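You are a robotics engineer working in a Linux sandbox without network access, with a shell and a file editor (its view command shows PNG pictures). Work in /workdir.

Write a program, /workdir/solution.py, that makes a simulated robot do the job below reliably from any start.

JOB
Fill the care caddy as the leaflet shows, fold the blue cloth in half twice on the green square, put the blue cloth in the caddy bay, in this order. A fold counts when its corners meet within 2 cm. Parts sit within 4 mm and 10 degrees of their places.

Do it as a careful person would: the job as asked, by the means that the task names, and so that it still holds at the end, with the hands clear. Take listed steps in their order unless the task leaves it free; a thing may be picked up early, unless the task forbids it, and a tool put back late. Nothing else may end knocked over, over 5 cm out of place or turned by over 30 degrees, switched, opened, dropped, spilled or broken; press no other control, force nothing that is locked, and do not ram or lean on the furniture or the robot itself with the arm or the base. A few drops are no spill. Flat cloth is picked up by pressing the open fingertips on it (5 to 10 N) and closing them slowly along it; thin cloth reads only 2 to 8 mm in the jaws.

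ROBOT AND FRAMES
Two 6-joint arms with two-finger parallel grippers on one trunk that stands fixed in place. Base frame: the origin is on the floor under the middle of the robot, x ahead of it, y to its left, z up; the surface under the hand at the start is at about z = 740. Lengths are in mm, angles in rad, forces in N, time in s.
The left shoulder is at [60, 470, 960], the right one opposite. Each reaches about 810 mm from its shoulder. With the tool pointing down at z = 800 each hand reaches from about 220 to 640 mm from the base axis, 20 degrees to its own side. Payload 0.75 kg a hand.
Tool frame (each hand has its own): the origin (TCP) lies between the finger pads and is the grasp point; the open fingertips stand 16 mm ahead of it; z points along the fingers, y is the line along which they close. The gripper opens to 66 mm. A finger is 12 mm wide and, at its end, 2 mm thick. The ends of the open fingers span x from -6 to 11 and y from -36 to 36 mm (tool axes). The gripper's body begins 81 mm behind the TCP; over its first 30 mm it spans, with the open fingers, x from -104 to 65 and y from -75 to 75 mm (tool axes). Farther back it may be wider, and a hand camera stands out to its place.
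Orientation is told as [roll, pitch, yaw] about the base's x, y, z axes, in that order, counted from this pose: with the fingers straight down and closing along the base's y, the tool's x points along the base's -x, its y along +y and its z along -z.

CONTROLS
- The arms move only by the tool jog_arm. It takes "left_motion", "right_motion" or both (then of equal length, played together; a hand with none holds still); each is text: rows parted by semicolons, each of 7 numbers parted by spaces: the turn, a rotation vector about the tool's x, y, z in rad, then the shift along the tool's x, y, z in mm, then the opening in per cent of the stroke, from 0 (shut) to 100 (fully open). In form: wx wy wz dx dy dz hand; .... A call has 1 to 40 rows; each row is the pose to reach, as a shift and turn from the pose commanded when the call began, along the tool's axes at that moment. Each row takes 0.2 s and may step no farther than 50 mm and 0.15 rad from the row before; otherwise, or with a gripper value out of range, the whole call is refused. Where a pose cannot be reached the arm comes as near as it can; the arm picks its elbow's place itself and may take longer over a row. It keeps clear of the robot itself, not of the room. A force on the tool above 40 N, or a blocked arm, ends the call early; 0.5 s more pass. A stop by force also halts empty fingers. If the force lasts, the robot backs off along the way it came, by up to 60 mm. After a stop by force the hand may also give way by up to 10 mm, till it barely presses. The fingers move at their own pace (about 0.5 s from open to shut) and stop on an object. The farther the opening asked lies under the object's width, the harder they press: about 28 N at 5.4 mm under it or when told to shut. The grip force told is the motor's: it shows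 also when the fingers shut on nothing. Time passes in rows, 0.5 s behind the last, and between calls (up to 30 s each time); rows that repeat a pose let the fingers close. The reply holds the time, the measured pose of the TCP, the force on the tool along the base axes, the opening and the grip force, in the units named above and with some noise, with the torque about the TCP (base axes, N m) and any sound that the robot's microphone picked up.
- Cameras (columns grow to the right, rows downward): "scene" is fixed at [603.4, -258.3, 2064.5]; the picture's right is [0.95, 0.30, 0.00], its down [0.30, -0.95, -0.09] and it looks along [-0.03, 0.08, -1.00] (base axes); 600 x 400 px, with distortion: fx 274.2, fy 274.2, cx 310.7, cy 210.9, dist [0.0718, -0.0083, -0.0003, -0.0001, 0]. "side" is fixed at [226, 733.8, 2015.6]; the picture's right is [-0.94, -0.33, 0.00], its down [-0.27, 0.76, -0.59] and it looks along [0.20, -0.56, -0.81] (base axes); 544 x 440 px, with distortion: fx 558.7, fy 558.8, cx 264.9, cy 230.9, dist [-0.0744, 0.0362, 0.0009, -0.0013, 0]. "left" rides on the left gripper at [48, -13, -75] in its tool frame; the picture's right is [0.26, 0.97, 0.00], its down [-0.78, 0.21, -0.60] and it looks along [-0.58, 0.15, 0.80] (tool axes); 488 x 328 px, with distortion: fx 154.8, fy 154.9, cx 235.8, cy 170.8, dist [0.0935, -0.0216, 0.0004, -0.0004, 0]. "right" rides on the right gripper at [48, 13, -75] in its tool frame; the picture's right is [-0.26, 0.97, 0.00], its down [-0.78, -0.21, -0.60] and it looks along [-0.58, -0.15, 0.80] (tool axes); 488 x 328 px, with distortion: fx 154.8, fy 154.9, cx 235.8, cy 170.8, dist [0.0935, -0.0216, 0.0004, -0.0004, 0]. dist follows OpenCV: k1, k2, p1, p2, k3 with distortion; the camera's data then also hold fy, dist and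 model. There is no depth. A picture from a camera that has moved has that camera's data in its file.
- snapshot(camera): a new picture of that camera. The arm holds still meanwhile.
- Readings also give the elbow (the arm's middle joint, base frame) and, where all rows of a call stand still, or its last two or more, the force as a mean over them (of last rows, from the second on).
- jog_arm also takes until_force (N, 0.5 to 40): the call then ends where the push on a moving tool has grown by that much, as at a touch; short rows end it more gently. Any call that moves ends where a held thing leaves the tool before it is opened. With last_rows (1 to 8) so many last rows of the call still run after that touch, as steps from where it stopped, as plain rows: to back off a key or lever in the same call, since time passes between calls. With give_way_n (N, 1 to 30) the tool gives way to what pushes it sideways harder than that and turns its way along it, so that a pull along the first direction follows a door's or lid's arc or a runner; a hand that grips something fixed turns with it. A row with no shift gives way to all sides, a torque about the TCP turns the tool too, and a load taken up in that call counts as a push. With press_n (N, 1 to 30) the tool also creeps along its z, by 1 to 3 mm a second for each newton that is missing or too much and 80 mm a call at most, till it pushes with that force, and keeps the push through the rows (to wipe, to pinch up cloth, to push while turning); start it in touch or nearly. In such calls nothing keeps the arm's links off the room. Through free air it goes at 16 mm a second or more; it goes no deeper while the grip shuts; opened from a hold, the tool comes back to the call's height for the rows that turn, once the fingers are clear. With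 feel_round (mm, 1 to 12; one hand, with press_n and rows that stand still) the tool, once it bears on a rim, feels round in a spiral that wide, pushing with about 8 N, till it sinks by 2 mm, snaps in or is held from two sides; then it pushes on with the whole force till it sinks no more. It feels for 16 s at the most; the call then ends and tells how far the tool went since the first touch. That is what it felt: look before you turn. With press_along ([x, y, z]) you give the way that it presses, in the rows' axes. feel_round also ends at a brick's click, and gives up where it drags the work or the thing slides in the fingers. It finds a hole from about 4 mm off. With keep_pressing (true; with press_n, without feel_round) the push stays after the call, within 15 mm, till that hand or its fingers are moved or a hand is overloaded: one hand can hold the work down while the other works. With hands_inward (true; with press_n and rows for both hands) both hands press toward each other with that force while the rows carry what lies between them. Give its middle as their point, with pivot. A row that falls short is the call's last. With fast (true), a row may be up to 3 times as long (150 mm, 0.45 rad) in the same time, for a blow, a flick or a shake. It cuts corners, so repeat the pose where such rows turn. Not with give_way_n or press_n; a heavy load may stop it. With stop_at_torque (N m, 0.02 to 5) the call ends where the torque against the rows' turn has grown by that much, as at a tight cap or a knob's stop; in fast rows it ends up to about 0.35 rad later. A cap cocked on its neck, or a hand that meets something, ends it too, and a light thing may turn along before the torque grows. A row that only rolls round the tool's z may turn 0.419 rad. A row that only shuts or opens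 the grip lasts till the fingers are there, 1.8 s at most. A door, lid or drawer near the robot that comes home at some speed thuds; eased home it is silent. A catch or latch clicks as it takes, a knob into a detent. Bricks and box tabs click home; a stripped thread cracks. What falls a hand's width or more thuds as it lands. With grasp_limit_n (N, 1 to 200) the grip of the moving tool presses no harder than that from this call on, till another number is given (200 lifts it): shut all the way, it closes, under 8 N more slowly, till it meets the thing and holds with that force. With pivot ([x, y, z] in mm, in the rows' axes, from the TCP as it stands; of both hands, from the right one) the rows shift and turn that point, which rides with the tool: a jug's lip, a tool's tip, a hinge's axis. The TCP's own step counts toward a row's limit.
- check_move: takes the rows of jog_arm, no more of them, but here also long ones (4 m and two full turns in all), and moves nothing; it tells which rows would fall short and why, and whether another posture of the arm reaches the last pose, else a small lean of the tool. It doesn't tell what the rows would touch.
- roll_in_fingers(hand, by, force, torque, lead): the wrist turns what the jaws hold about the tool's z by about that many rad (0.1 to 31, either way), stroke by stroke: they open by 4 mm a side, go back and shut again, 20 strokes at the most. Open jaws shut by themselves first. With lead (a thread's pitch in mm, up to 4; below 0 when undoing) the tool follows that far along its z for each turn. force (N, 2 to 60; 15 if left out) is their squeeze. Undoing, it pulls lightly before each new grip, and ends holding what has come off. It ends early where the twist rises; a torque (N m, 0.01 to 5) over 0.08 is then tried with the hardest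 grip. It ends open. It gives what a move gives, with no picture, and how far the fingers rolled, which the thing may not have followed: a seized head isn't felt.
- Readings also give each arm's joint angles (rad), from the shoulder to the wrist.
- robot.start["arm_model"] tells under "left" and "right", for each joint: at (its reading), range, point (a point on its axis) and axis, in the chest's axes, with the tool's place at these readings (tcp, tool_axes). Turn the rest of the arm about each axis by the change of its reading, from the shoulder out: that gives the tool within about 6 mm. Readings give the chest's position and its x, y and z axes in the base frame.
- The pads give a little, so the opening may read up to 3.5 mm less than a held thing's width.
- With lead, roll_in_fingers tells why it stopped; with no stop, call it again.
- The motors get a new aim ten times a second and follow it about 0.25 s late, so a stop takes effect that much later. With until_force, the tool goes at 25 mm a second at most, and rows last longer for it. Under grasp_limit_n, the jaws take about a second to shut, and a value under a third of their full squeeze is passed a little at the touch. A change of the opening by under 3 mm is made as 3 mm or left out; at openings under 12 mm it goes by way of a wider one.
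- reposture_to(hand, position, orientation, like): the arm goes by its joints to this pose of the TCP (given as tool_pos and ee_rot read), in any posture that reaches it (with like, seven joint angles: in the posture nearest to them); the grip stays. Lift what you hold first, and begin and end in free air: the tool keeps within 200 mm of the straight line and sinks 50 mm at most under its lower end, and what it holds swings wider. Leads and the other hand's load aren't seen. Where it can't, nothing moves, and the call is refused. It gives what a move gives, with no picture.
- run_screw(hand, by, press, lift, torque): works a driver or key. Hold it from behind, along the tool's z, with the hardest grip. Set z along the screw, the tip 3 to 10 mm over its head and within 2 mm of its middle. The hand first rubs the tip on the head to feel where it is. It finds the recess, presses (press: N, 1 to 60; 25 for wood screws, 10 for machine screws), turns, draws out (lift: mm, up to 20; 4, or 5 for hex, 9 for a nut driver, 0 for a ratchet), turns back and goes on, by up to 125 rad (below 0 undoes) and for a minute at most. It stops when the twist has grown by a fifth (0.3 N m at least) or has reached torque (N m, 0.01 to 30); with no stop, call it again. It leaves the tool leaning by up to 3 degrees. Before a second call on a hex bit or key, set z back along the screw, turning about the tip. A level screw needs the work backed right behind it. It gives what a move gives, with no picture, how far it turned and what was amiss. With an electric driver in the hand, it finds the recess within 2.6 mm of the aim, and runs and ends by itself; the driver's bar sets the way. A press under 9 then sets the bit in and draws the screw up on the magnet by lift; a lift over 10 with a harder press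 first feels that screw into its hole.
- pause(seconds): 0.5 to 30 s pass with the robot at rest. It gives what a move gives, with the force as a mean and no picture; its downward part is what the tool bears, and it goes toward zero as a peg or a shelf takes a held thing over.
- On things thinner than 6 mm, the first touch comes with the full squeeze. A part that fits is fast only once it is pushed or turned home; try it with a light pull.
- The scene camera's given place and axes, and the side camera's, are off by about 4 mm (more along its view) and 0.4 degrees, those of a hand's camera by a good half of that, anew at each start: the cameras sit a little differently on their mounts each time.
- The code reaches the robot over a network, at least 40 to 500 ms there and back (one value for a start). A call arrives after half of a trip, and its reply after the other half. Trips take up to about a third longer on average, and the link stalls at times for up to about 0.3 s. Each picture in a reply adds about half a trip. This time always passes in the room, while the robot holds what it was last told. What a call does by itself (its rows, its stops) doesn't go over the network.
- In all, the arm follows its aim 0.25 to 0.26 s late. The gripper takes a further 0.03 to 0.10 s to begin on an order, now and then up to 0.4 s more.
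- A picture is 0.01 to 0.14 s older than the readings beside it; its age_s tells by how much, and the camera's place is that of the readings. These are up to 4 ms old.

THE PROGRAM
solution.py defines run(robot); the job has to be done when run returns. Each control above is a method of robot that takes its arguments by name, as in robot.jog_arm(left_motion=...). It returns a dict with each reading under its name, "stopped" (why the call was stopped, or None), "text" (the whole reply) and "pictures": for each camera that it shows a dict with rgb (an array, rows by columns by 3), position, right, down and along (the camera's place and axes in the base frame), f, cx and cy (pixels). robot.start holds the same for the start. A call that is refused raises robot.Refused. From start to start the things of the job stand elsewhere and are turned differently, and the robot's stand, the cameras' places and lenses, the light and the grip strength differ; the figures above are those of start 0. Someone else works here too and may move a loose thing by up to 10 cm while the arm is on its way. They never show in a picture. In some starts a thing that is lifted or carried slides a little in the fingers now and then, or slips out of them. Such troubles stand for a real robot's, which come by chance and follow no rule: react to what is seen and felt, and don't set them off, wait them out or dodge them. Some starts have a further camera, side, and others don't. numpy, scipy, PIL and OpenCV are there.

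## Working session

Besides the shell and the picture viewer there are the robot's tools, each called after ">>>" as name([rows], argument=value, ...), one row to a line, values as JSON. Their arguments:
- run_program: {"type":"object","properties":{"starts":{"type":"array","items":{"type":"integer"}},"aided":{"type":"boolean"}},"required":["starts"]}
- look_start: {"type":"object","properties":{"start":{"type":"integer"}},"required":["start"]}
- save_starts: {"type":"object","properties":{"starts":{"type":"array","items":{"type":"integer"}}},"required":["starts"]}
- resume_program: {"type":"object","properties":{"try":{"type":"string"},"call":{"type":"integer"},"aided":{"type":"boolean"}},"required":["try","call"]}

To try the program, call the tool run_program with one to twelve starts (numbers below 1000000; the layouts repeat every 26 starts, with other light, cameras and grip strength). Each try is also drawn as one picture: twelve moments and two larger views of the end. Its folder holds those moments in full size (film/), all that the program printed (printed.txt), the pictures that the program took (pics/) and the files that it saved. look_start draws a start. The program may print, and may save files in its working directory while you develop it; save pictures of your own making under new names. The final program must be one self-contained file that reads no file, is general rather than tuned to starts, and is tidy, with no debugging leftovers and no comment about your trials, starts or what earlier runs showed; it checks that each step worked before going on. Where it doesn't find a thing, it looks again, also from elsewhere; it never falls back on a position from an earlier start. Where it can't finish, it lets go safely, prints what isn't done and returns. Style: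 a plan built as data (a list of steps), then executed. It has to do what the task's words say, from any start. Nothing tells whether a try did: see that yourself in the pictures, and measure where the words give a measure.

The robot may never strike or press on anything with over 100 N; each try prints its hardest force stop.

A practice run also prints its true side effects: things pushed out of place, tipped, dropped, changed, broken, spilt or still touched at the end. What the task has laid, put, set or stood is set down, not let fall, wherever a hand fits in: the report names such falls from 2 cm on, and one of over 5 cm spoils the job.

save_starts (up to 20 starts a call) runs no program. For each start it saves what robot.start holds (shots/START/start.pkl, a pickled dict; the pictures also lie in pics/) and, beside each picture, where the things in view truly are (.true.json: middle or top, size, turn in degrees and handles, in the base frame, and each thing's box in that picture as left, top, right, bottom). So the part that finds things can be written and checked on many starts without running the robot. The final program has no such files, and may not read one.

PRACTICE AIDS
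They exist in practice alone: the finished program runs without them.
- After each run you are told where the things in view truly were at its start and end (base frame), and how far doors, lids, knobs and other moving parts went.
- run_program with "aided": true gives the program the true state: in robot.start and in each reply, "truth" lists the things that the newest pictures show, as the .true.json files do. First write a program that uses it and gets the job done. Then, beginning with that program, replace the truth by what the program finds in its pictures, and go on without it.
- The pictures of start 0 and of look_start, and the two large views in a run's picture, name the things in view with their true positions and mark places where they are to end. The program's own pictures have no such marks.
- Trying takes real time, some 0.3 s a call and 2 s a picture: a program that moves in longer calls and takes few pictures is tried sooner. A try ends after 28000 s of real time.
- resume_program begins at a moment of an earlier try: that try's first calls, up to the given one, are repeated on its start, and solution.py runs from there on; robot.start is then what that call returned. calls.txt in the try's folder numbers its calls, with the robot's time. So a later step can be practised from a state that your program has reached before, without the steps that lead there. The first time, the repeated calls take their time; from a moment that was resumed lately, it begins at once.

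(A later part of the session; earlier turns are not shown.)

```bash
cd /workdir; cat src/00_head.py src/10_geometry.py src/20_arm.py src/25_gripper.py
```

```text
"""Fill the care caddy, fold the blue cloth twice on the green square and lay it in the caddy's bay.

Lengths are in mm and poses are 4 x 4 matrices in the base frame, unless a name says otherwise.
"""
import copy
import itertools
from dataclasses import dataclass, field

import cv2
import numpy as np
from scipy import ndimage
from scipy.optimize import least_squares
from scipy.spatial.transform import Rotation

TABLE = 740.0                     # height of the table top
DECK = TABLE + 20                 # height of the caddy's top face
FLOOR = TABLE + 4                 # height of the floor of its bay and pockets
UP = np.array([0.0, 0.0, 1.0])


class Trouble(Exception):
    """A step did not work out."""


# ---------------------------------------------------------------- geometry

def turn(vector):
    return cv2.Rodrigues(np.asarray(vector, float))[0]


def turn_vector(matrix):
    return Rotation.from_matrix(matrix[:3, :3]).as_rotvec()


def pose(point=(0, 0, 0), axes=None):
    result = np.eye(4)
    result[:3, 3] = point
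    if axes is not None:
        result[:3, :3] = axes
    return result


def flat_pose(x, y, yaw, z=TABLE):
    return pose([x, y, z], turn([0, 0, yaw]))


def inverse(frame):
    return pose(-frame[:3, :3].T @ frame[:3, 3], frame[:3, :3].T)


def apply(frame, points):
    return np.asarray(points, float) @ frame[:3, :3].T + frame[:3, 3]


def shifted(frame, shift):
    return pose(frame[:3, 3] + shift, frame[:3, :3])


def at_height(frame, height):
    return shifted(frame, (height - frame[2, 3]) * UP)


def carried(tool, before, after, point=(0, 0, 0)):
    """The tool's pose once the frame it holds has that point and its z axis as in the other frame, by the least turn."""
    across = np.cross(before[:3, 2], after[:3, 2])
    swing = turn(unit(across) * np.arctan2(norm(across), before[:3, 2] @ after[:3, 2]))
    return pose(apply(after, point), swing) @ shifted(tool, -apply(before, point))


def blend(first, second, share):
    axes = turn(share * turn_vector(second[:3, :3] @ first[:3, :3].T)) @ first[:3, :3]
    return pose(first[:3, 3] + share * (second[:3, 3] - first[:3, 3]), axes)


def unit(vectors):
    vectors = np.asarray(vectors, float)
    return vectors / np.maximum(np.linalg.norm(vectors, axis=-1, keepdims=True), 1e-9)


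def norm(vector):
    return float(np.linalg.norm(vector))


def bearing(vector):
    """Direction of a vector seen from above, in degrees."""
    return float(np.degrees(np.arctan2(vector[1], vector[0])))


def level(degrees):
    """The horizontal unit vector with that bearing."""
    return np.array([np.cos(np.radians(degrees)), np.sin(np.radians(degrees)), 0.0])


def flat(vector):
    """The direction of a vector seen from above."""
    return unit(np.asarray(vector, float) * [1, 1, 0])


def on_table(point, height=0.0):
    return np.r_[point[:2], TABLE + height]


def wound_near(degrees, other, period=360):
    """The same direction, as the angle nearest to another."""
    return other + (degrees - other + period / 2) % period - period / 2


def circle(count):
    angles = np.arange(count) * 2 * np.pi / count
    return np.c_[np.cos(angles), np.sin(angles), np.zeros(count)]


FINGERS_DOWN = np.diag([-1.0, 1.0, -1.0])


def tool_pose(point, heading, tilt=0.0, spin=0.0):
    """Fingers down, then leaning by tilt towards the heading and spun about themselves (degrees)."""
    axes = Rotation.from_euler("ZYZ", [heading, -tilt, spin], degrees=True).as_matrix()
    return pose(point, axes @ FINGERS_DOWN)


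# ---------------------------------------------------------------- arms

UPPER_ARM, FOREARM, HAND = 305.85, 300.0, 199.7
UPPER_ARM_RISE = 1.3748           # elevation of the upper arm at joint reading zero
STROKE = 66.0                     # opening of the gripper
JOINTS = [0, 1, 3, 4, 5, 6]       # the robot lists a seventh joint that does not move
SAG = np.radians([0.0, -0.22, -0.17, 0.0, 0.0, 0.0])        # how far a joint's aim has to lead it,
FRICTION = np.radians([0.17, 0.55, 0.3, 0.3, 0.2, 0.28])    # for its load and in the way it moves
AGILITY = np.radians([0.3, 0.07, 0.14, 0.8, 0.8, 0.8])      # how much of a fine correction each joint takes on
MAX_ROWS = 40


class Arm:
    """One arm: its kinematics, the errors of its readings, and its motions in true coordinates."""

    def __init__(self, robot, name):
        self.robot, self.name = robot, name
        self.sign = 1 if name == "right" else -1
        model = robot.start["arm_model"][name]
        self.shoulder = np.round(robot.start["chest position"], -1) + model["point"][1]
        self.limits = np.array(model["range"])[JOINTS]
        self.errors = np.zeros(15)      # joint offsets, shift of the base, shift and turn of the camera
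        self.opening, self.snapped = STROKE, False
        self.drag = 4.0                 # what friction alone reads as an upward force while the tool sinks
        self.white = white_of(robot.start["pictures"][name]["rgb"])
        self.take_readings(robot.start)
        self.command, self.doubt = self.reading, 0.2
        self.mount = self.told_mount = inverse(self.reading) @ camera_pose(robot.start["pictures"][name])

    def take_readings(self, reply):
        axes = Rotation.from_euler("xyz", reply[f"{self.name}_ee_rot"]).as_matrix() @ FINGERS_DOWN
        self.reading = pose(reply[f"{self.name}_tool_pos"], axes)
        self.joints = np.array(reply[f"{self.name}_joint angles"])[JOINTS]
        self.width = reply[f"{self.name}_gripper_width"]
        self.force = np.array(reply[f"{self.name}_contact_force"])
        self.reply = reply

    def forward(self, joints):
        """The pose of the tool of a faultless arm at these joint angles."""
        sign = self.sign
        axes = turn([0, 0, sign * joints[0]])
        wrist = self.shoulder + axes @ turn([0, joints[1] - UPPER_ARM_RISE, 0])[:, 0] * UPPER_ARM
        axes = axes @ turn([0, joints[1] + joints[2] - np.pi / 2, 0])
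        wrist = wrist + axes[:, 0] * FOREARM
        axes = axes @ turn([sign * joints[3], 0, 0]) @ turn([0, joints[4] + np.pi / 2, 0])
        axes = axes @ turn([0, 0, sign * joints[5]])
        return pose(wrist + axes[:, 2] * HAND, axes)

    def backward(self, tool):
        """The joint angles of a faultless arm for this pose, stretched out if it is too far."""
        wrist = tool[:3, 3] - HAND * tool[:3, 2] - self.shoulder
        heading = np.arctan2(wrist[1], wrist[0])
        span = np.clip(norm(wrist), 60, UPPER_ARM + FOREARM - 1)
        rise = np.arctan2(wrist[2], np.hypot(wrist[0], wrist[1]))
        upper = rise + np.arccos((UPPER_ARM ** 2 + span ** 2 - FOREARM ** 2) / (2 * UPPER_ARM * span))
        fore = rise - np.arccos((FOREARM ** 2 + span ** 2 - UPPER_ARM ** 2) / (2 * FOREARM * span))
        axes = turn([0, 0, heading]) @ turn([0, -fore, 0])
        along, side, above = axes.T @ tool[:3, 2]
        roll, pitch = np.arctan2(side, -above), np.arccos(np.clip(along, -1, 1))
        rest = (axes @ turn([roll, 0, 0]) @ turn([0, pitch + np.pi / 2, 0])).T @ tool[:3, 0]
        shoulder = UPPER_ARM_RISE - upper
        return np.array([self.sign * heading, shoulder, np.pi / 2 - shoulder - fore,
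                         self.sign * roll, pitch, self.sign * np.arctan2(rest[1], rest[0])])

    def true_pose(self, joints, errors=None):
        errors = self.errors if errors is None else errors
        return shifted(self.forward(joints + errors[:6]), errors[6:9])

    def corrected(self, reading, joints, errors=None):
        """Where the tool truly is when it is read at this pose."""
        return self.true_pose(joints, errors) @ inverse(self.forward(joints)) @ reading

    def true_mount(self, errors=None):
        errors = self.errors if errors is None else errors
        return pose(self.mount[:3, 3] + errors[9:12], turn(errors[12:15]) @ self.mount[:3, :3])

    def joints_for(self, tool):
        """The joint readings at which the tool truly has this pose."""
        return self.backward(shifted(tool, -self.errors[6:9])) - self.errors[:6]

    @property
    def tool(self):
        return self.corrected(self.reading, self.joints)

    def heading_to(self, point):
        return bearing(np.asarray(point)[:2] - self.shoulder[:2])

    def slack(self, tool):
        """How far this pose is inside the arm's comfortable range (mm, or as much at the joints)."""
        joints = self.joints_for(tool)
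        span = norm(tool[:3, 3] - HAND * tool[:3, 2] - self.shoulder - self.errors[6:9])
        room = min(np.min(joints - self.limits[:, 0]), np.min(self.limits[:, 1] - joints)) - 0.1
        wrist = min(joints[4] - 0.3, 2.2 - abs(joints[3]))
        return min(592 - span, 150 * min(room, wrist))

    def jog(self, path, openings=None, **options):
        """Send the arm through these joint readings, one for each row."""
        openings = [self.opening] * len(path) if openings is None else list(openings)
        for first in range(0, len(path), MAX_ROWS):
            rows, back = [], inverse(self.command)
            for joints, opening in zip(path[first:first + MAX_ROWS], openings[first:]):
                goal = self.forward(joints)
                step = back @ goal
                rows.append(" ".join(f"{v:.4f}" for v in
                                     (*turn_vector(step), *step[:3, 3], 100 * opening / STROKE)))
            self.take_readings(self.robot.jog_arm(**{f"{self.name}_motion": ";".join(rows)}, **options))
            self.opening = opening
            self.snapped |= any(sound in self.reply["text"] for sound in ("snap", "click"))
            # Rows count from the robot's own aim, which it moves untold when it halts or presses.
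            halted = self.reply["stopped"] or "out of reach" in self.reply["text"]
            self.command = self.reading if halted else goal
            if "press_n" in options and not halted:
                sunk = self.reading[2, 3] - 1.8 * options["press_n"] - goal[2, 3]
                along = goal[:3, :3] @ options.get("press_along", UP)
                self.command = shifted(goal, along * sunk / along[2])
            self.doubt = 1.0 if halted or "press_n" in options else self.doubt
            if halted:
                return False
        return True

    def aim(self):
        return self.backward(self.command)

    def free_move(self, way, speed):
        """A move through free air; how far it ends from its goal tells where the robot's aim has got to."""
        arrived = self.follow(way, speed)
        if arrived:
            miss = self.reading @ inverse(self.forward(way(1)))
            self.command = blend(self.command, miss @ self.command, self.doubt)
            self.doubt = max(self.doubt / (1 + self.doubt), 0.2)
        return arrived

    def follow(self, way, speed, keep_lead=False, **options):
        """Move along way(0..1), which gives joint readings, easing in and out."""
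        shares = np.linspace(0, 1, 41)
        samples = [self.forward(way(s)) for s in shares]
        times = np.cumsum([0] + [max(norm(b[:3, 3] - a[:3, 3]) / min(speed * 0.2, 44),
                                     norm(turn_vector(b @ inverse(a))) / 0.125, 1e-6)
                                 for a, b in zip(samples, samples[1:])])
        count = int(np.ceil(times[-1])) + 3
        pace = np.minimum(np.minimum(np.arange(1, count + 1), np.arange(count, 0, -1)) / 2.5, 1)
        first_lead, path = self.aim() - way(0), []
        for row, s in enumerate(np.interp(np.cumsum(pace) / pace.sum(), times / times[-1], shares)):
            moving = np.clip((way(s) - way(max(s - 0.1, 0))) / np.radians(0.1), -1, 1)
            taken_up = 0 if keep_lead else min((row + 1) / 4, 1)
            path.append(way(s) + (1 - taken_up) * first_lead + taken_up * (SAG + moving * FRICTION))
        return self.jog(path, **options)

    def arc(self, first, last):
        """The shortest way of the joints between two poses, lifted where it would dip under its ends."""
        start, goal, heights = self.joints_for(first), self.joints_for(last), (first[2, 3], last[2, 3])

        def way(s):
            between = self.true_pose(start + s * (goal - start))
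            return self.joints_for(shifted(between, UP * max(np.interp(s, (0, 1), heights) - between[2, 3], 0)))
        return way

    def swing(self, tool, speed=220):
        return self.free_move(self.arc(self.tool, tool), speed)

    def lift(self, height, speed=150):
        """Go straight up to a height."""
        tool = self.tool
        return self.free_move(lambda s: self.joints_for(shifted(tool, s * (height - tool[2, 3]) * UP)), speed)

    def trace(self, way, speed=150, **options):
        """Move the tool through the poses way(0..1), beginning where it is."""
        return self.follow(lambda s: self.joints_for(way(s)), speed, **options)

    def line(self, tool, speed=150, **options):
        start = self.tool
        return self.trace(lambda s: blend(start, tool, s), speed, **options)

    def creep(self, shift, speed=30, **options):
        """Go on by a short straight step with the joints loaded as they are."""
        return self.line(shifted(self.tool, shift), speed, keep_lead=True, **options)

    def miss(self, tool, point, allowed, at=None):
        """How far the tool is from a pose: a point of it seen from above, and its axes, in shares of what is allowed."""
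        at = self.tool if at is None else at
        across, lean = allowed
        return np.r_[(apply(tool, point) - apply(at, point))[:2] / across,
                     np.degrees(turn_vector(tool @ inverse(at))) / [lean, lean, 2.0]]

    def steer(self, tool, point, allowed, sink=0.0):
        """One step against the miss, and down by sink; the wrist, which sticks least, does the most."""
        here = self.true_pose(self.joints)
        slopes = np.array([self.miss(tool, point, allowed, here) -
                           self.miss(tool, point, allowed, self.true_pose(self.joints + 1e-3 * step))
                           for step in np.diag(AGILITY)]).T / 1e-3
        change = AGILITY * (slopes.T @ np.linalg.solve(slopes @ slopes.T + 0.1 * np.eye(5), self.miss(tool, point, allowed)))
        change *= 0.85 * min(1, np.radians(3) / np.abs(change).max())
        if sink:
            there = self.true_pose(self.joints + change)
            change = self.joints_for(shifted(there, (apply(here, point) - apply(there, point) - sink)[2] * UP)) - self.joints
        way = np.sign(change) * (np.abs(change) > np.radians(0.06))
        lead = self.aim() - self.joints
        return self.jog([self.aim() + change + way * np.clip(0.6 * FRICTION - way * (lead - SAG), 0, 1.5 * FRICTION)])

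    def settle(self, tool, point, allowed, tries=6):
        """Work off what friction leaves of the miss; allowed holds mm across and degrees of lean."""
        for _ in range(tries):
            miss = self.miss(tool, point, allowed)
            if max(norm(miss[:2]), norm(miss[2:4]), abs(miss[4])) < 1:
                return True
            self.steer(tool, point, allowed)
        return False

    def lower(self, tool, point, allowed, push=4.0, step=4.0):
        """Steer down to a pose in short steps, until it is reached, something snaps or it takes more than push (N)."""
        def gap():
            return (apply(self.tool, point) - apply(tool, point))[2]

        for _ in range(int(gap() / step + push / 2) + 6):
            before = gap()
            if before < 1.0 or self.snapped or not self.steer(tool, point, allowed, min(before, step)):
                return
            print("      step gap %.1f drag %.1f" % (gap(), self.drag), (apply(self.tool, point) - apply(tool, point))[:2], self.force)
            if before - gap() > 0.6 * step:
                self.drag += 0.25 * np.clip(self.force[2] - self.drag, -2, 2)
            elif self.force[2] > self.drag + push:
                return

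    def set_opening(self, opening, rows=1, **options):
        openings = np.linspace(self.opening, opening, rows + 1)[1:]
        return self.jog([self.aim()] * rows, openings, **options)

    def look(self):
        return Picture(self.robot.snapshot(camera=self.name)["pictures"][self.name], self)


# ---------------------------------------------------------------- the gripper's shape and what it must keep off

FINGERTIP = 16.0
FINGER_SECTIONS = np.array([      # in the tool frame: z, least x, greatest x, inner face, outer face
    (FINGERTIP, -4, 9, 0, 3), (-28, -17, 21, 2, 19), (-40, -23, 29, 3, 25), (-56, -25, 29, 4, 26),
    (-60, -19, 22, 4, 25), (-81, -19, 22, 4, 23)], float)


def finger_corners(width, side):
    """The four corners of each cross-section of one finger."""
    return np.array([[(x, side * (width / 2 + y), z) for x in (low, high) for y in (inner, outer)]
                     for z, low, high, inner, outer in FINGER_SECTIONS])


def finger_mask(picture):
    """Where the fingers hide the room from their hand's camera."""
    mask = np.zeros(picture.size, np.uint8)
    for side in (-1, 1):
        sections = picture.pixels(apply(picture.tool, finger_corners(picture.width, side)))
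        for pair in zip(sections, sections[1:]):
            cv2.fillConvexPoly(mask, cv2.convexHull(np.vstack(pair).round().astype(np.int32)), 255)
    return cv2.dilate(mask, np.ones((5, 5), np.uint8))


def box_points(*ranges, spacing=16):
    axes = [np.linspace(low, high, int((high - low) / spacing) + 2) for low, high in ranges]
    points = np.stack(np.meshgrid(*axes), -1).reshape(-1, 3)
    return points[np.any((points == points.min(0)) | (points == points.max(0)), 1)]


HAND_POINTS = np.vstack([box_points((-25, 27), (-75, 75), (-102, -81)),                 # rail
                         box_points((-40, 25), (-30, 30), (-200, -102), spacing=30),    # motor and wrist
                         box_points((40, 65), (-24, 24), (-95, -70)),                   # camera
                         box_points((-108, -55), (-22, 22), (-140, -95), spacing=22)])  # bracket


def finger_points(width):
    """Points on the outer faces and the edges of both fingers."""
    points = []
    for side in (-1, 1):
        corners = finger_corners(width, side)
        corners = np.concatenate([corners, corners[:, 1::2].mean(1, keepdims=True)], 1)
        for first, second in zip(corners, corners[1:]):
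            points += list(np.linspace(first, second, int((first[0, 2] - second[0, 2]) / 8) + 1, endpoint=False))
    return np.vstack(points)


@dataclass
class Block:
    """A box to keep off, or with round set an upright cylinder in its frame."""
    frame: np.ndarray
    half: tuple
    round: bool = False

    def distance(self, points):
        local = np.abs(apply(inverse(self.frame), points))
        if self.round:
            local = np.stack([np.hypot(local[..., 0], local[..., 1]), local[..., 2]], -1)
        beyond = local - self.half
        return np.linalg.norm(np.maximum(beyond, 0), axis=-1) + np.minimum(beyond.max(-1), 0)


def clearance(points, blocks):
    return min(float(block.distance(points).min()) for block in blocks)


ROBOT_BLOCKS = [Block(pose([0, 0, 600]), (195, 700, 250)),
                *(Block(pose([60, y, 900]), (125, 130), round=True) for y in (470, -470))]
```

```bash
cd /workdir; cat src/55_bench.py src/60_handling.py src/65_filling.py src/90_plan.py
```

```text
# ---------------------------------------------------------------- what is known about the bench

SEATS = {"lid": ("tub", 40.0), "cap": ("bottle", 70.0)}      # what they go on, and the height of their foot on it
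LEAST_SCORE = {"cap": 0.68, "tub": 0.33, "bottle": 0.36}     # the agreement from which a part counts as found


class Bench:
    """The arms and the things on the table, as last seen."""

    def __init__(self, robot):
        self.robot = robot
        self.left, self.right = self.arms = Arm(robot, "left"), Arm(robot, "right")
        self.parts = make_parts()
        self.caddy = self.square = self.leaflet = self.cloth = self.stack = self.busy = None

    def calibrate(self):
        calibration = calibrate(self.robot, self.left, self.right)
        self.caddy, self.square = calibration.caddy, calibration.square
        self.leaflet = leaflet_block(self.caddy)

    def use(self, arm):
        """Give the table to this arm."""
        if self.busy not in (None, arm):
            park(self.busy)
        self.busy = arm

    def goal(self, part):
        """The pose in which the leaflet shows the part."""
        if part.name in SEATS:
            seat, height = SEATS[part.name]
            return pose(apply(self.parts[seat].pose, height * UP))
        return self.caddy @ pose([*HOLES[part.name][:2], FLOOR - DECK])

    def sight_caddy(self, picture):
        """The caddy's pose as this picture shows it; what is in the caddy is kept in step with it."""
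        seen, share = fit(caddy_edges, self.caddy, [picture], (3, 3, 2, 0.3, 0.3, 0.7), (5, 3.5, 2.5, 1.5))
        print("   caddy %.2f" % share, (seen - self.caddy)[:3, 3], np.degrees(turn_vector(seen @ inverse(self.caddy))))
        if share < 0.25:
            return self.caddy
        change = flat_pose(*seen[:2, 3], np.radians(bearing(seen[:3, 0])), DECK) @ inverse(self.caddy)
        self.caddy = change @ self.caddy
        for part in self.parts.values():
            part.pose = change @ part.pose if part.home else part.pose
        return seen

    def loose(self):
        return [part for part in self.parts.values() if not part.home]

    def fixtures(self):
        return ROBOT_BLOCKS + [self.leaflet, Block(self.caddy @ pose(-10 * UP), (*CADDY_HALF, 10))]

    def blocks(self, *without):
        return self.fixtures() + [block for part in self.parts.values()
                                  if part.pose is not None and part not in without for block in part.blocks()]

    def grid(self):
        """Where loose parts are looked for."""
        x, y = self.caddy[:2, 3]
        return table_grid((x - 252, x + 130), (y - 560, y + 190), 3, TABLE)

    def view(self, arm, target, opening=STROKE, **options):
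        """A picture of the target, if this arm can get one."""
        tool = best_view(arm, target, self.fixtures(), **options)
        if tool is None:
            return []
        self.use(arm)
        rise(arm)
        arm.opening = opening
        arm.swing(tool)
        return [arm.look()]

    def find(self, part, pictures):
        """The part's pose on the table, if these pictures show it where nothing else is."""
        others = [block for other in self.parts.values() if other is not part and other.home for block in other.blocks()]
        for score, frame in search(part, pictures, self.grid()):
            if score > LEAST_SCORE.get(part.name, 0.5) and clearance(part.middle(frame), self.fixtures() + others) > 0:
                return frame
        return None

    def survey(self, wanted):
        """Find the loose parts anew; look on from elsewhere while the wanted one does not show."""
        rounds = (((-150, -340), (-150, -220), (-150, -100), (-150, 10), (-150, 110)),
                  ((-60, -430), (-70, -280), (-80, -140), (-190, -40), (-190, 70)))
        pictures = []
        for part in self.loose():
            part.pose = None
        for spots, height, lean in zip(rounds, (TRAVEL + 85, TRAVEL + 20), (0.3, 0.1)):
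            for x, y in spots:
                spot = apply(self.caddy, [x, y, TABLE - DECK])
                pictures += self.view(self.right if spot[1] < -30 else self.left, spot,
                                      height=height, sight=(lean, 0, -1), gazes=(8,))
            for part in self.loose():
                part.pose = self.find(part, pictures)
            if wanted.pose is not None:
                break
        for part in self.loose():
            if part.pose is not None and not part.upright:
                self.orient(part, pictures)

    def orient(self, part, pictures):
        """Make sure which end of a lying part is which, from views along its axis if need be."""
        for arm, end in itertools.product(sorted(self.arms, key=lambda arm: arm.sign * part.pose[1, 3]), (-1, 1)):
            if abs(right_way_round(part, part.pose, pictures)) > 0.6:
                break
            sight = end * part.pose[:3, 2] * (1.1 if part.name == "cap" else 0.3) - UP
            pictures = pictures + self.view(arm, part.middle(), height=TRAVEL - 20, sight=sight, gazes=(5, 20, 35))
            part.pose, _ = fit(part.edges, part.pose, pictures[-1:], resting_spread(part.pose, 3), (4, 2.5, 1.5))
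        if right_way_round(part, part.pose, pictures) < 0:
            part.pose = end_for_end(part, part.pose)


# ---------------------------------------------------------------- choosing how to hold a part

TILTS = [sign * tilt for tilt in (0, 10, 20, 30, 40, 50, 57, 65, 75, 90, 105, 120) for sign in (1, -1)][1:]
PICK_GAPS, RELEASE_GAP = (6.5, 14.0), 4.5         # between each opened finger and a part
EASY = 75.0                       # the cost up to which no better way is looked for


def hand_points(opening):
    return np.vstack([HAND_POINTS, finger_points(opening)])


def held_at(part, frame):
    """The point of the tool that goes on the part's axis: near the fingertips for what is low."""
    return np.array([2.5, 0, 12.0 if part.middle(frame)[2] < TABLE + 21 else 0.0])


def holds(arm, part, frame, point, blocks, tilts=TILTS, gaps=(RELEASE_GAP,)):
    """For each tilt against its axis, the best way to hold the part at this pose: cost, tool pose and opening."""
    best, hands = {}, {opening: hand_points(opening) for opening in np.minimum(2 * (part.radius + np.array(gaps)), STROKE)}
    blocks = [block for block in blocks if block.distance(frame[:3, 3]) < 300]
    down = bearing(frame[:3, :3].T @ -UP)
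    for tilt in tilts:
        for heading in range(0, 360, 12) if frame[2, 2] > 0.8 else [down + 180 * (tilt < 0)]:
            tool = frame @ tool_pose(UP * part.grip, heading, tilt) @ pose(-point)
            if tool[2, 2] > -0.2 or arm.slack(tool) < 0 or arm.slack(shifted(tool, 90 * UP)) < -6:
                continue
            body = apply(tool, HAND_POINTS)
            if body[:, 2].min() < TABLE + 10 or clearance(body, part.blocks(frame)) < 3:
                continue
            joints = np.abs(arm.joints_for(tool))
            strain = np.degrees(np.arccos(min(-tool[2, 2], 1))) / 3 + 100 / (arm.slack(tool) + 8) + 3 * joints[3] + 2 * joints[5]
            for opening, points in hands.items():
                points = apply(tool, points)
                room = clearance(points, blocks)
                if room > 4 and points[:, 2].min() > TABLE - 1:
                    way = strain + 100 / room + 60 / (opening - 2 * part.radius + 3), tool, opening
                    best[tilt] = min(best.get(tilt, way), way, key=lambda option: option[0])
    return best


@dataclass
class Move:
    """A way for one arm to take a part to a pose."""
    cost: float
    arm: Arm
    part: Part
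    goal: np.ndarray
    pick: np.ndarray
    place: np.ndarray
    opening: float


def cheapest(moves):
    return min(filter(None, moves), key=lambda move: move.cost, default=None)


def joined(arm, part, goal, picks, places):
    return cheapest(Move(cost + places[tilt][0], arm, part, goal, pick, places[tilt][1], opening)
                    for tilt, (cost, pick, opening) in picks.items() if tilt in places)


def moves_to(arms, part, goals, blocks):
    """The best move of the part to each of these poses that one of the arms can take it to."""
    point = held_at(part, part.pose)
    picks = {arm: holds(arm, part, part.pose, point, blocks, gaps=PICK_GAPS) for arm in arms}
    for goal in goals if any(picks.values()) else ():
        move = cheapest(joined(arm, part, goal, picks[arm], holds(arm, part, goal, point, blocks, list(picks[arm])))
                        for arm in arms if picks[arm])
        if move:
            yield move


def resting_poses(bench, part, blocks, near_y):
    """Poses of the part on the free table before the caddy, those with most room and near that y first."""
    spots = apply(bench.caddy, table_grid((-210, -134), (-420, 141), 15, TABLE - DECK).reshape(-1, 3))
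    room = np.min([block.distance(spots + 30 * UP) for block in blocks], 0)
    chosen = []
    for k in np.argsort(0.3 * np.abs(spots[:, 1] - near_y) + 0.1 * spots[:, 0] - np.minimum(room, 90)):
        if room[k] > part.radius + 18 and len(chosen) < 8 and all(norm(spots[k] - spot) > 40 for spot in chosen):
            chosen.append(spots[k])
            lying = [] if part.upright else [lying_pose(part, heading) for heading in range(0, 360, 45)]
            for frame in [np.eye(4)] + lying:
                frame = shifted(frame, spots[k] - apply(frame, UP * part.height / 2) * [1, 1, 0])
                if clearance(apply(frame, np.linspace(0, part.height, 6)[:, None] * UP), blocks) > part.radius + 10:
                    yield frame


def way_home(bench, part, blocks):
    """The move that takes the part home, or to where the left arm can take it home from."""
    left, goal, places = bench.left, bench.goal(part), {}
    best = next(moves_to([left], part, [goal], blocks), None)
    if best and best.cost < EASY:
        return best
    for count, move in enumerate(moves_to(bench.arms, part, resting_poses(bench, part, blocks, 10), blocks)):
        point = held_at(part, move.goal)
        if point[2] not in places:
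            places[point[2]] = holds(left, part, goal, point, blocks)
        picks = holds(left, part, move.goal, point, blocks, list(places[point[2]]), gaps=PICK_GAPS)
        onward = joined(left, part, goal, picks, places[point[2]])
        if onward:
            move.cost = 25 + (move.cost + onward.cost) / 2
            best = cheapest([best, move])
        if best and best.cost < EASY + count / 2:
            break
    return best


def move_aside(bench, part, keep_off):
    """A move of the part to a free place outside these blocks."""
    blocks = bench.blocks(part)
    for near_y in (bench.caddy[1, 3] + 90, part.pose[1, 3]):
        move = next(moves_to(bench.arms, part, resting_poses(bench, part, blocks + keep_off, near_y), blocks), None)
        if move:
            return move
    return None


def next_move(bench, part):
    """The next move on the part's way home; that may be to set aside a part that is in the hand's way."""
    others = sorted((other for other in bench.loose() if other is not part and other.pose is not None),
                    key=lambda other: norm(other.middle() - part.middle()))
    for count in range(min(len(others), 3) + 1):
        for hindrances in itertools.combinations(others, count):
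            move = way_home(bench, part, bench.blocks(part, *hindrances))
            if move and not hindrances:
                return move
            for other in hindrances if move else ():
                aside = move_aside(bench, other, [Block(pose(part.middle(frame)), (85, 200), round=True)
                                                  for frame in (part.pose, move.goal)])
                if aside:
                    return aside
    raise Trouble(f"there is no way to take hold of the {part.name}")


# ---------------------------------------------------------------- moving parts

def travel(arm, tool, blocks, load=np.zeros((0, 3)), speed=200):
    """Go to a pose: straight up, across at the least height that is clear of the blocks, and straight down."""
    points, start = np.vstack([hand_points(max(arm.opening, arm.width)), load]), arm.tool
    for height in np.arange(max(start[2, 3], tool[2, 3]), TRAVEL + 160, 12):
        way = arm.arc(at_height(start, height), at_height(tool, height))
        swept = np.array([apply(arm.true_pose(way(s)), points) for s in np.linspace(0, 1, 25)])
        if swept[..., 2].min() > TABLE + 25 and clearance(swept, blocks) > 14:
            break
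    else:
        height = max(start[2, 3], tool[2, 3], TRAVEL + 40)
    arrived = height < start[2, 3] + 2 or arm.lift(height, 0.6 * speed)
    arrived = arrived and arm.swing(at_height(tool, height), speed)
    if not (arrived and (height < tool[2, 3] + 2 or arm.lift(tool[2, 3], 0.6 * speed))):
        raise Trouble(f"the {arm.name} arm was stopped: {arm.reply['stopped'] or 'out of reach'}")


def refit(part, frame, picture, spread, axes=np.eye(3)):
    """The part's pose near this one in a close picture, and how well the picture agrees with it."""
    frame, _ = fit(part.edges, frame, [picture], spread, (8, 5, 3, 2, 1.5), axes)
    score = agreement(part, frame, [picture])
    print("   refit %s %.2f" % (part.name, score))
    return frame, score


def pick(bench, move):
    """Take the part as planned, after a look from above and one between the fingers; returns its pose in the tool."""
    arm, part, tool = move.arm, move.part, move.pick
    bench.use(arm)
    top = TABLE + (part.height if part.upright else 2 * part.radius)
    rise_by = max(top + 30 - apply(tool, FINGERTIP * UP)[2], 60)
    eye = (apply(tool, arm.mount[:3, 3]) - part.middle()) * [1, 1, 0]
    back = unit(eye) * max(-0.5 * rise_by * unit(eye) @ tool[:3, 2], 55 - norm(eye), 0) * (top > TABLE + 60)
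    arm.opening = move.opening
    travel(arm, shifted(tool, rise_by * UP + back), bench.blocks())
    for spread in (7.0, 2.5):
        picture = arm.look()
        seen, score = refit(part, part.pose, picture, resting_spread(part.pose, spread))
        if score < 0.4 or norm(part.middle(seen) - part.middle()) > 2 * spread:
            raise Trouble(f"the {part.name} is not where it was")
        if not part.upright and right_way_round(part, seen, [picture]) < -0.4:
            raise Trouble(f"the {part.name} lies the other way round")
        tool, part.pose = carried(tool, part.pose, seen, part.grip * UP), seen
        if spread > 5:
            if norm(back) > 8:
                arm.swing(shifted(tool, rise_by * UP), 100)
            arm.line(shifted(tool, 10 * UP), 80)
    arm.settle(tool, FINGERTIP * UP, (2.0, 2.0), tries=3)
    arm.lower(shifted(tool, UP), FINGERTIP * UP, (1.0, 2.0), step=5)
    held = inverse(arm.tool) @ part.pose
    print("   before closing", (arm.tool - tool)[:3, 3])
    arm.set_opening(0)
    print("   width", arm.width)
    if not holding(arm, part):
        arm.set_opening(move.opening)
        raise Trouble(f"the fingers did not close on the {part.name}")
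    axis = held[:3, 2] * [1, 0, 1]
    return carried(held, held, pose(part.middle(held) * [1, 0, 1] - part.grip * unit(axis),
                                    np.c_[np.zeros((3, 2)), unit(axis)]))


def holding(arm, part):
    return arm.opening == 0 and 2 * part.radius - 6 < arm.width < 2 * part.radius + 3


def in_hand(part, held, picture):
    """The held part's pose in the tool as the picture shows it, even if it has slid or turned between the fingers."""
    axes, expected = picture.tool[:3, :3], picture.tool @ held
    seen, score = refit(part, expected, picture, (1.5, 0.3, 0.7, 0.5, 3, 0.5), axes)
    for slide in (0, 5, 10) if score < 0.55 else ():
        other, better = refit(part, shifted(expected, -slide * UP), picture, (4, 0.3, 5, 0.5, 12, 0.5), axes)
        if better > score + 0.12:
            seen, score = other, better - 0.11
    print("   in hand", (inverse(picture.tool) @ seen - held)[:3, 3], np.degrees(turn_vector(inverse(picture.tool) @ seen @ inverse(held))))
    return inverse(picture.tool) @ seen if score > 0.3 else held


def carry(bench, arm, part, held, tool):
    """Take the held part through the air to this pose of the tool."""
    load = apply(held, np.vstack([part.radius * circle(8) + height * UP for height in np.linspace(0, part.height, 5)]))
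    travel(arm, tool, bench.blocks(part), load, 160)
    arm.settle(tool, held[:3, 3], (2.5, 2.0), tries=2)
    if not holding(arm, part):
        raise Trouble(f"the {part.name} slipped out of the fingers")


def let_go(arm, part):
    arm.snapped = False
    arm.line(arm.tool, 50)
    arm.set_opening(2 * (part.radius + RELEASE_GAP), 2)
    arm.lift(arm.tool[2, 3] + 35, 70)


def set_down(bench, arm, part, held, tool, goal):
    """Set the held part down on the table, holding it much as at that pose of the tool."""
    carry(bench, arm, part, held, shifted(carried(tool, tool @ held, goal), 16 * UP))
    held = in_hand(part, held, arm.look())
    arm.lower(shifted(carried(tool, tool @ held, goal), -12 * UP), held[:3, 3], (3.0, 2.0))
    let_go(arm, part)
    part.pose, score = refit(part, goal, arm.look(), resting_spread(goal, 5))
    DEBUG(bench, arm, part, None, goal)
    if score < 0.4:
        raise Trouble(f"the {part.name} is not where it was set down")


def insert(bench, move, held):
    """Lower the held part into its pocket, or press it on until it snaps; try anew where it meets the rim."""
    arm, part, pushed = move.arm, move.part, move.part.name in SEATS
    depth = bench.parts[SEATS[part.name][0]].height - SEATS[part.name][1] if pushed else DECK - FLOOR
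    carry(bench, arm, part, held, shifted(carried(move.place, move.place @ held, move.goal), (depth + 14) * UP))
    for attempt in range(7):
        picture = arm.look()
        held = in_hand(part, held, picture)
        goal = bench.sight_caddy(picture) @ inverse(bench.caddy) @ bench.goal(part)
        tool, foot, allowed = carried(move.place, move.place @ held, goal), held[:3, 3], (0.6, 2.0)

        def short():
            return (arm.tool @ held - goal)[2, 3]

        arm.lower(shifted(tool, (depth + 5) * UP), foot, allowed)
        print("   settled", arm.settle(tool, foot, allowed, tries=4), (arm.tool @ held - goal)[:3, 3])
        arm.lower(shifted(tool, -12 * UP), foot, allowed)
        print("   lowered", (arm.tool @ held - goal)[:3, 3], arm.force)
        if attempt >= 4 and short() > 0.65 * depth:
            arm.set_opening(0, 2, press_n=5, feel_round=4, press_along=list(-arm.tool[2, :3].round(4)))
            print("FELT", (arm.tool @ held - goal)[:3, 3], arm.force)
        if pushed and (short() < 0.65 * depth or attempt >= 2):
            arm.lower(shifted(tool, -12 * UP), foot, allowed, push=17 + 2 * attempt)
            print("   pushed", (arm.tool @ held - goal)[:3, 3], arm.force)
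        if not holding(arm, part):
            raise Trouble(f"the {part.name} slipped out of the fingers")
        if arm.snapped or (short() < depth / 2 and (not pushed or attempt >= 3)):
            break
        print("RETRY", part.name, (arm.tool @ held - goal)[:3, 3])
        DEBUG(bench, arm, part, held, goal)
        arm.lift(tool[2, 3] + depth + 16, 60)
    else:
        raise Trouble(f"the {part.name} does not go into its place")
    let_go(arm, part)
    part.pose, part.home = bench.goal(part), True
    seen, score = refit(part, part.pose, arm.look(), (2, 2, 2, 2, 2, 0))
    print("   seen", (seen - goal)[:3, 3], np.degrees(np.arccos(min(seen[2, 2], 1))))
    DEBUG(bench, arm, part, None, goal)


def make_move(bench, move):
    """Carry out a move; if it fails with the part still in hand, put that back where it was."""
    arm, part = move.arm, move.part
    held = pick(bench, move)
    origin, tool = part.pose, arm.tool
    try:
        if norm(move.goal - bench.goal(part)) < 1:
            insert(bench, move, held)
        else:
            set_down(bench, arm, part, held, move.place, move.goal)
    except Trouble:
        if holding(arm, part):
            set_down(bench, arm, part, held, tool, origin)
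        raise


def DEBUG(*args):
    pass


def REPORT(*args):
    pass


# ---------------------------------------------------------------- the plan

def uncover(bench):
    """Slide the cloth off what it may hide, once nothing stands on it or in its way."""
    for _ in range(8):
        see_open_cloth(bench)
        cloth = bench.cloth
        room = [Block(flat_pose(*(cloth.middle + share * (folding_place(bench) - cloth.middle))[:2],
                                (1 - share) * np.radians(bearing(cloth.frame(LEFT)[:3, 0]))), (CLOTH / 2, CLOTH / 2, 200))
                for share in np.linspace(0, 1, 5)]
        hindrances = [part for part in bench.loose() if part.pose is not None and clearance(part.middle(), room) < part.radius + 12]
        if not hindrances:
            return spread_on_square(bench)
        move = next(filter(None, (move_aside(bench, part, room) for part in hindrances)), None)
        if move is None:
            break
        try:
            make_move(bench, move)
        except Trouble as trouble:
            print(f"looking again, since {trouble}")
            bench.survey(move.part)
    raise Trouble("the cloth cannot be cleared")


def bring_home(bench, name):
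    """Bring one part to its place in the caddy."""
    part = bench.parts[name]
    for _ in range(9):
        try:
            if part.pose is None:
                bench.survey(part)
                REPORT(bench)
            if part.pose is None and bench.cloth is None:
                uncover(bench)
                continue
            if part.pose is None:
                raise Trouble(f"the {name} is not to be seen")
            move = next_move(bench, part)
            print("  move", move.part.name, move.arm.name, "cost %.0f" % move.cost, move.goal[:3, 3], "tilt %.0f" % np.degrees(np.arccos(min(1, -move.place[2, 2]))))
            make_move(bench, move)
            if part.home:
                return
        except Trouble as trouble:
            print(f"looking again, since {trouble}")
            part.pose = None
    raise Trouble(f"the {name} could not be brought to its place")


PLAN = [
    ("find the caddy and the green square", Bench.calibrate, ()),
    ("put the grease tub in its pocket", bring_home, ("tub",)),
    ("press the lid on the tub", bring_home, ("lid",)),
    ("put the oil bottle in its pocket", bring_home, ("bottle",)),
    ("press the cap on the bottle", bring_home, ("cap",)),
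    ("put the red brush in the red ring", bring_home, ("red",)),
    ("put the yellow brush in the yellow ring", bring_home, ("yellow",)),
    ("put the purple brush in the purple ring", bring_home, ("purple",)),
    ("fold the cloth in half on the green square", fold_once, ()),
    ("fold the cloth in half again", fold_again, ()),
    ("put the cloth in the bay", stow, ()),
]


def withdraw(bench):
    """Open the hands and take them clear."""
    for arm in bench.arms:
        if arm.opening < 30:
            arm.set_opening(STROKE, 2)
        if arm is bench.busy:
            park(arm)


def run(robot):
    bench = Bench(robot)
    for index, (words, step, arguments) in enumerate(PLAN):
        try:
            step(bench, *arguments)
        except (Trouble, robot.Refused) as trouble:
            print(f"Stopped, since {trouble}. Not done:", "; ".join(words for words, _, _ in PLAN[index:]))
            break
        print("done:", words)
        CHECKPOINT(bench, words)
    withdraw(bench)
```

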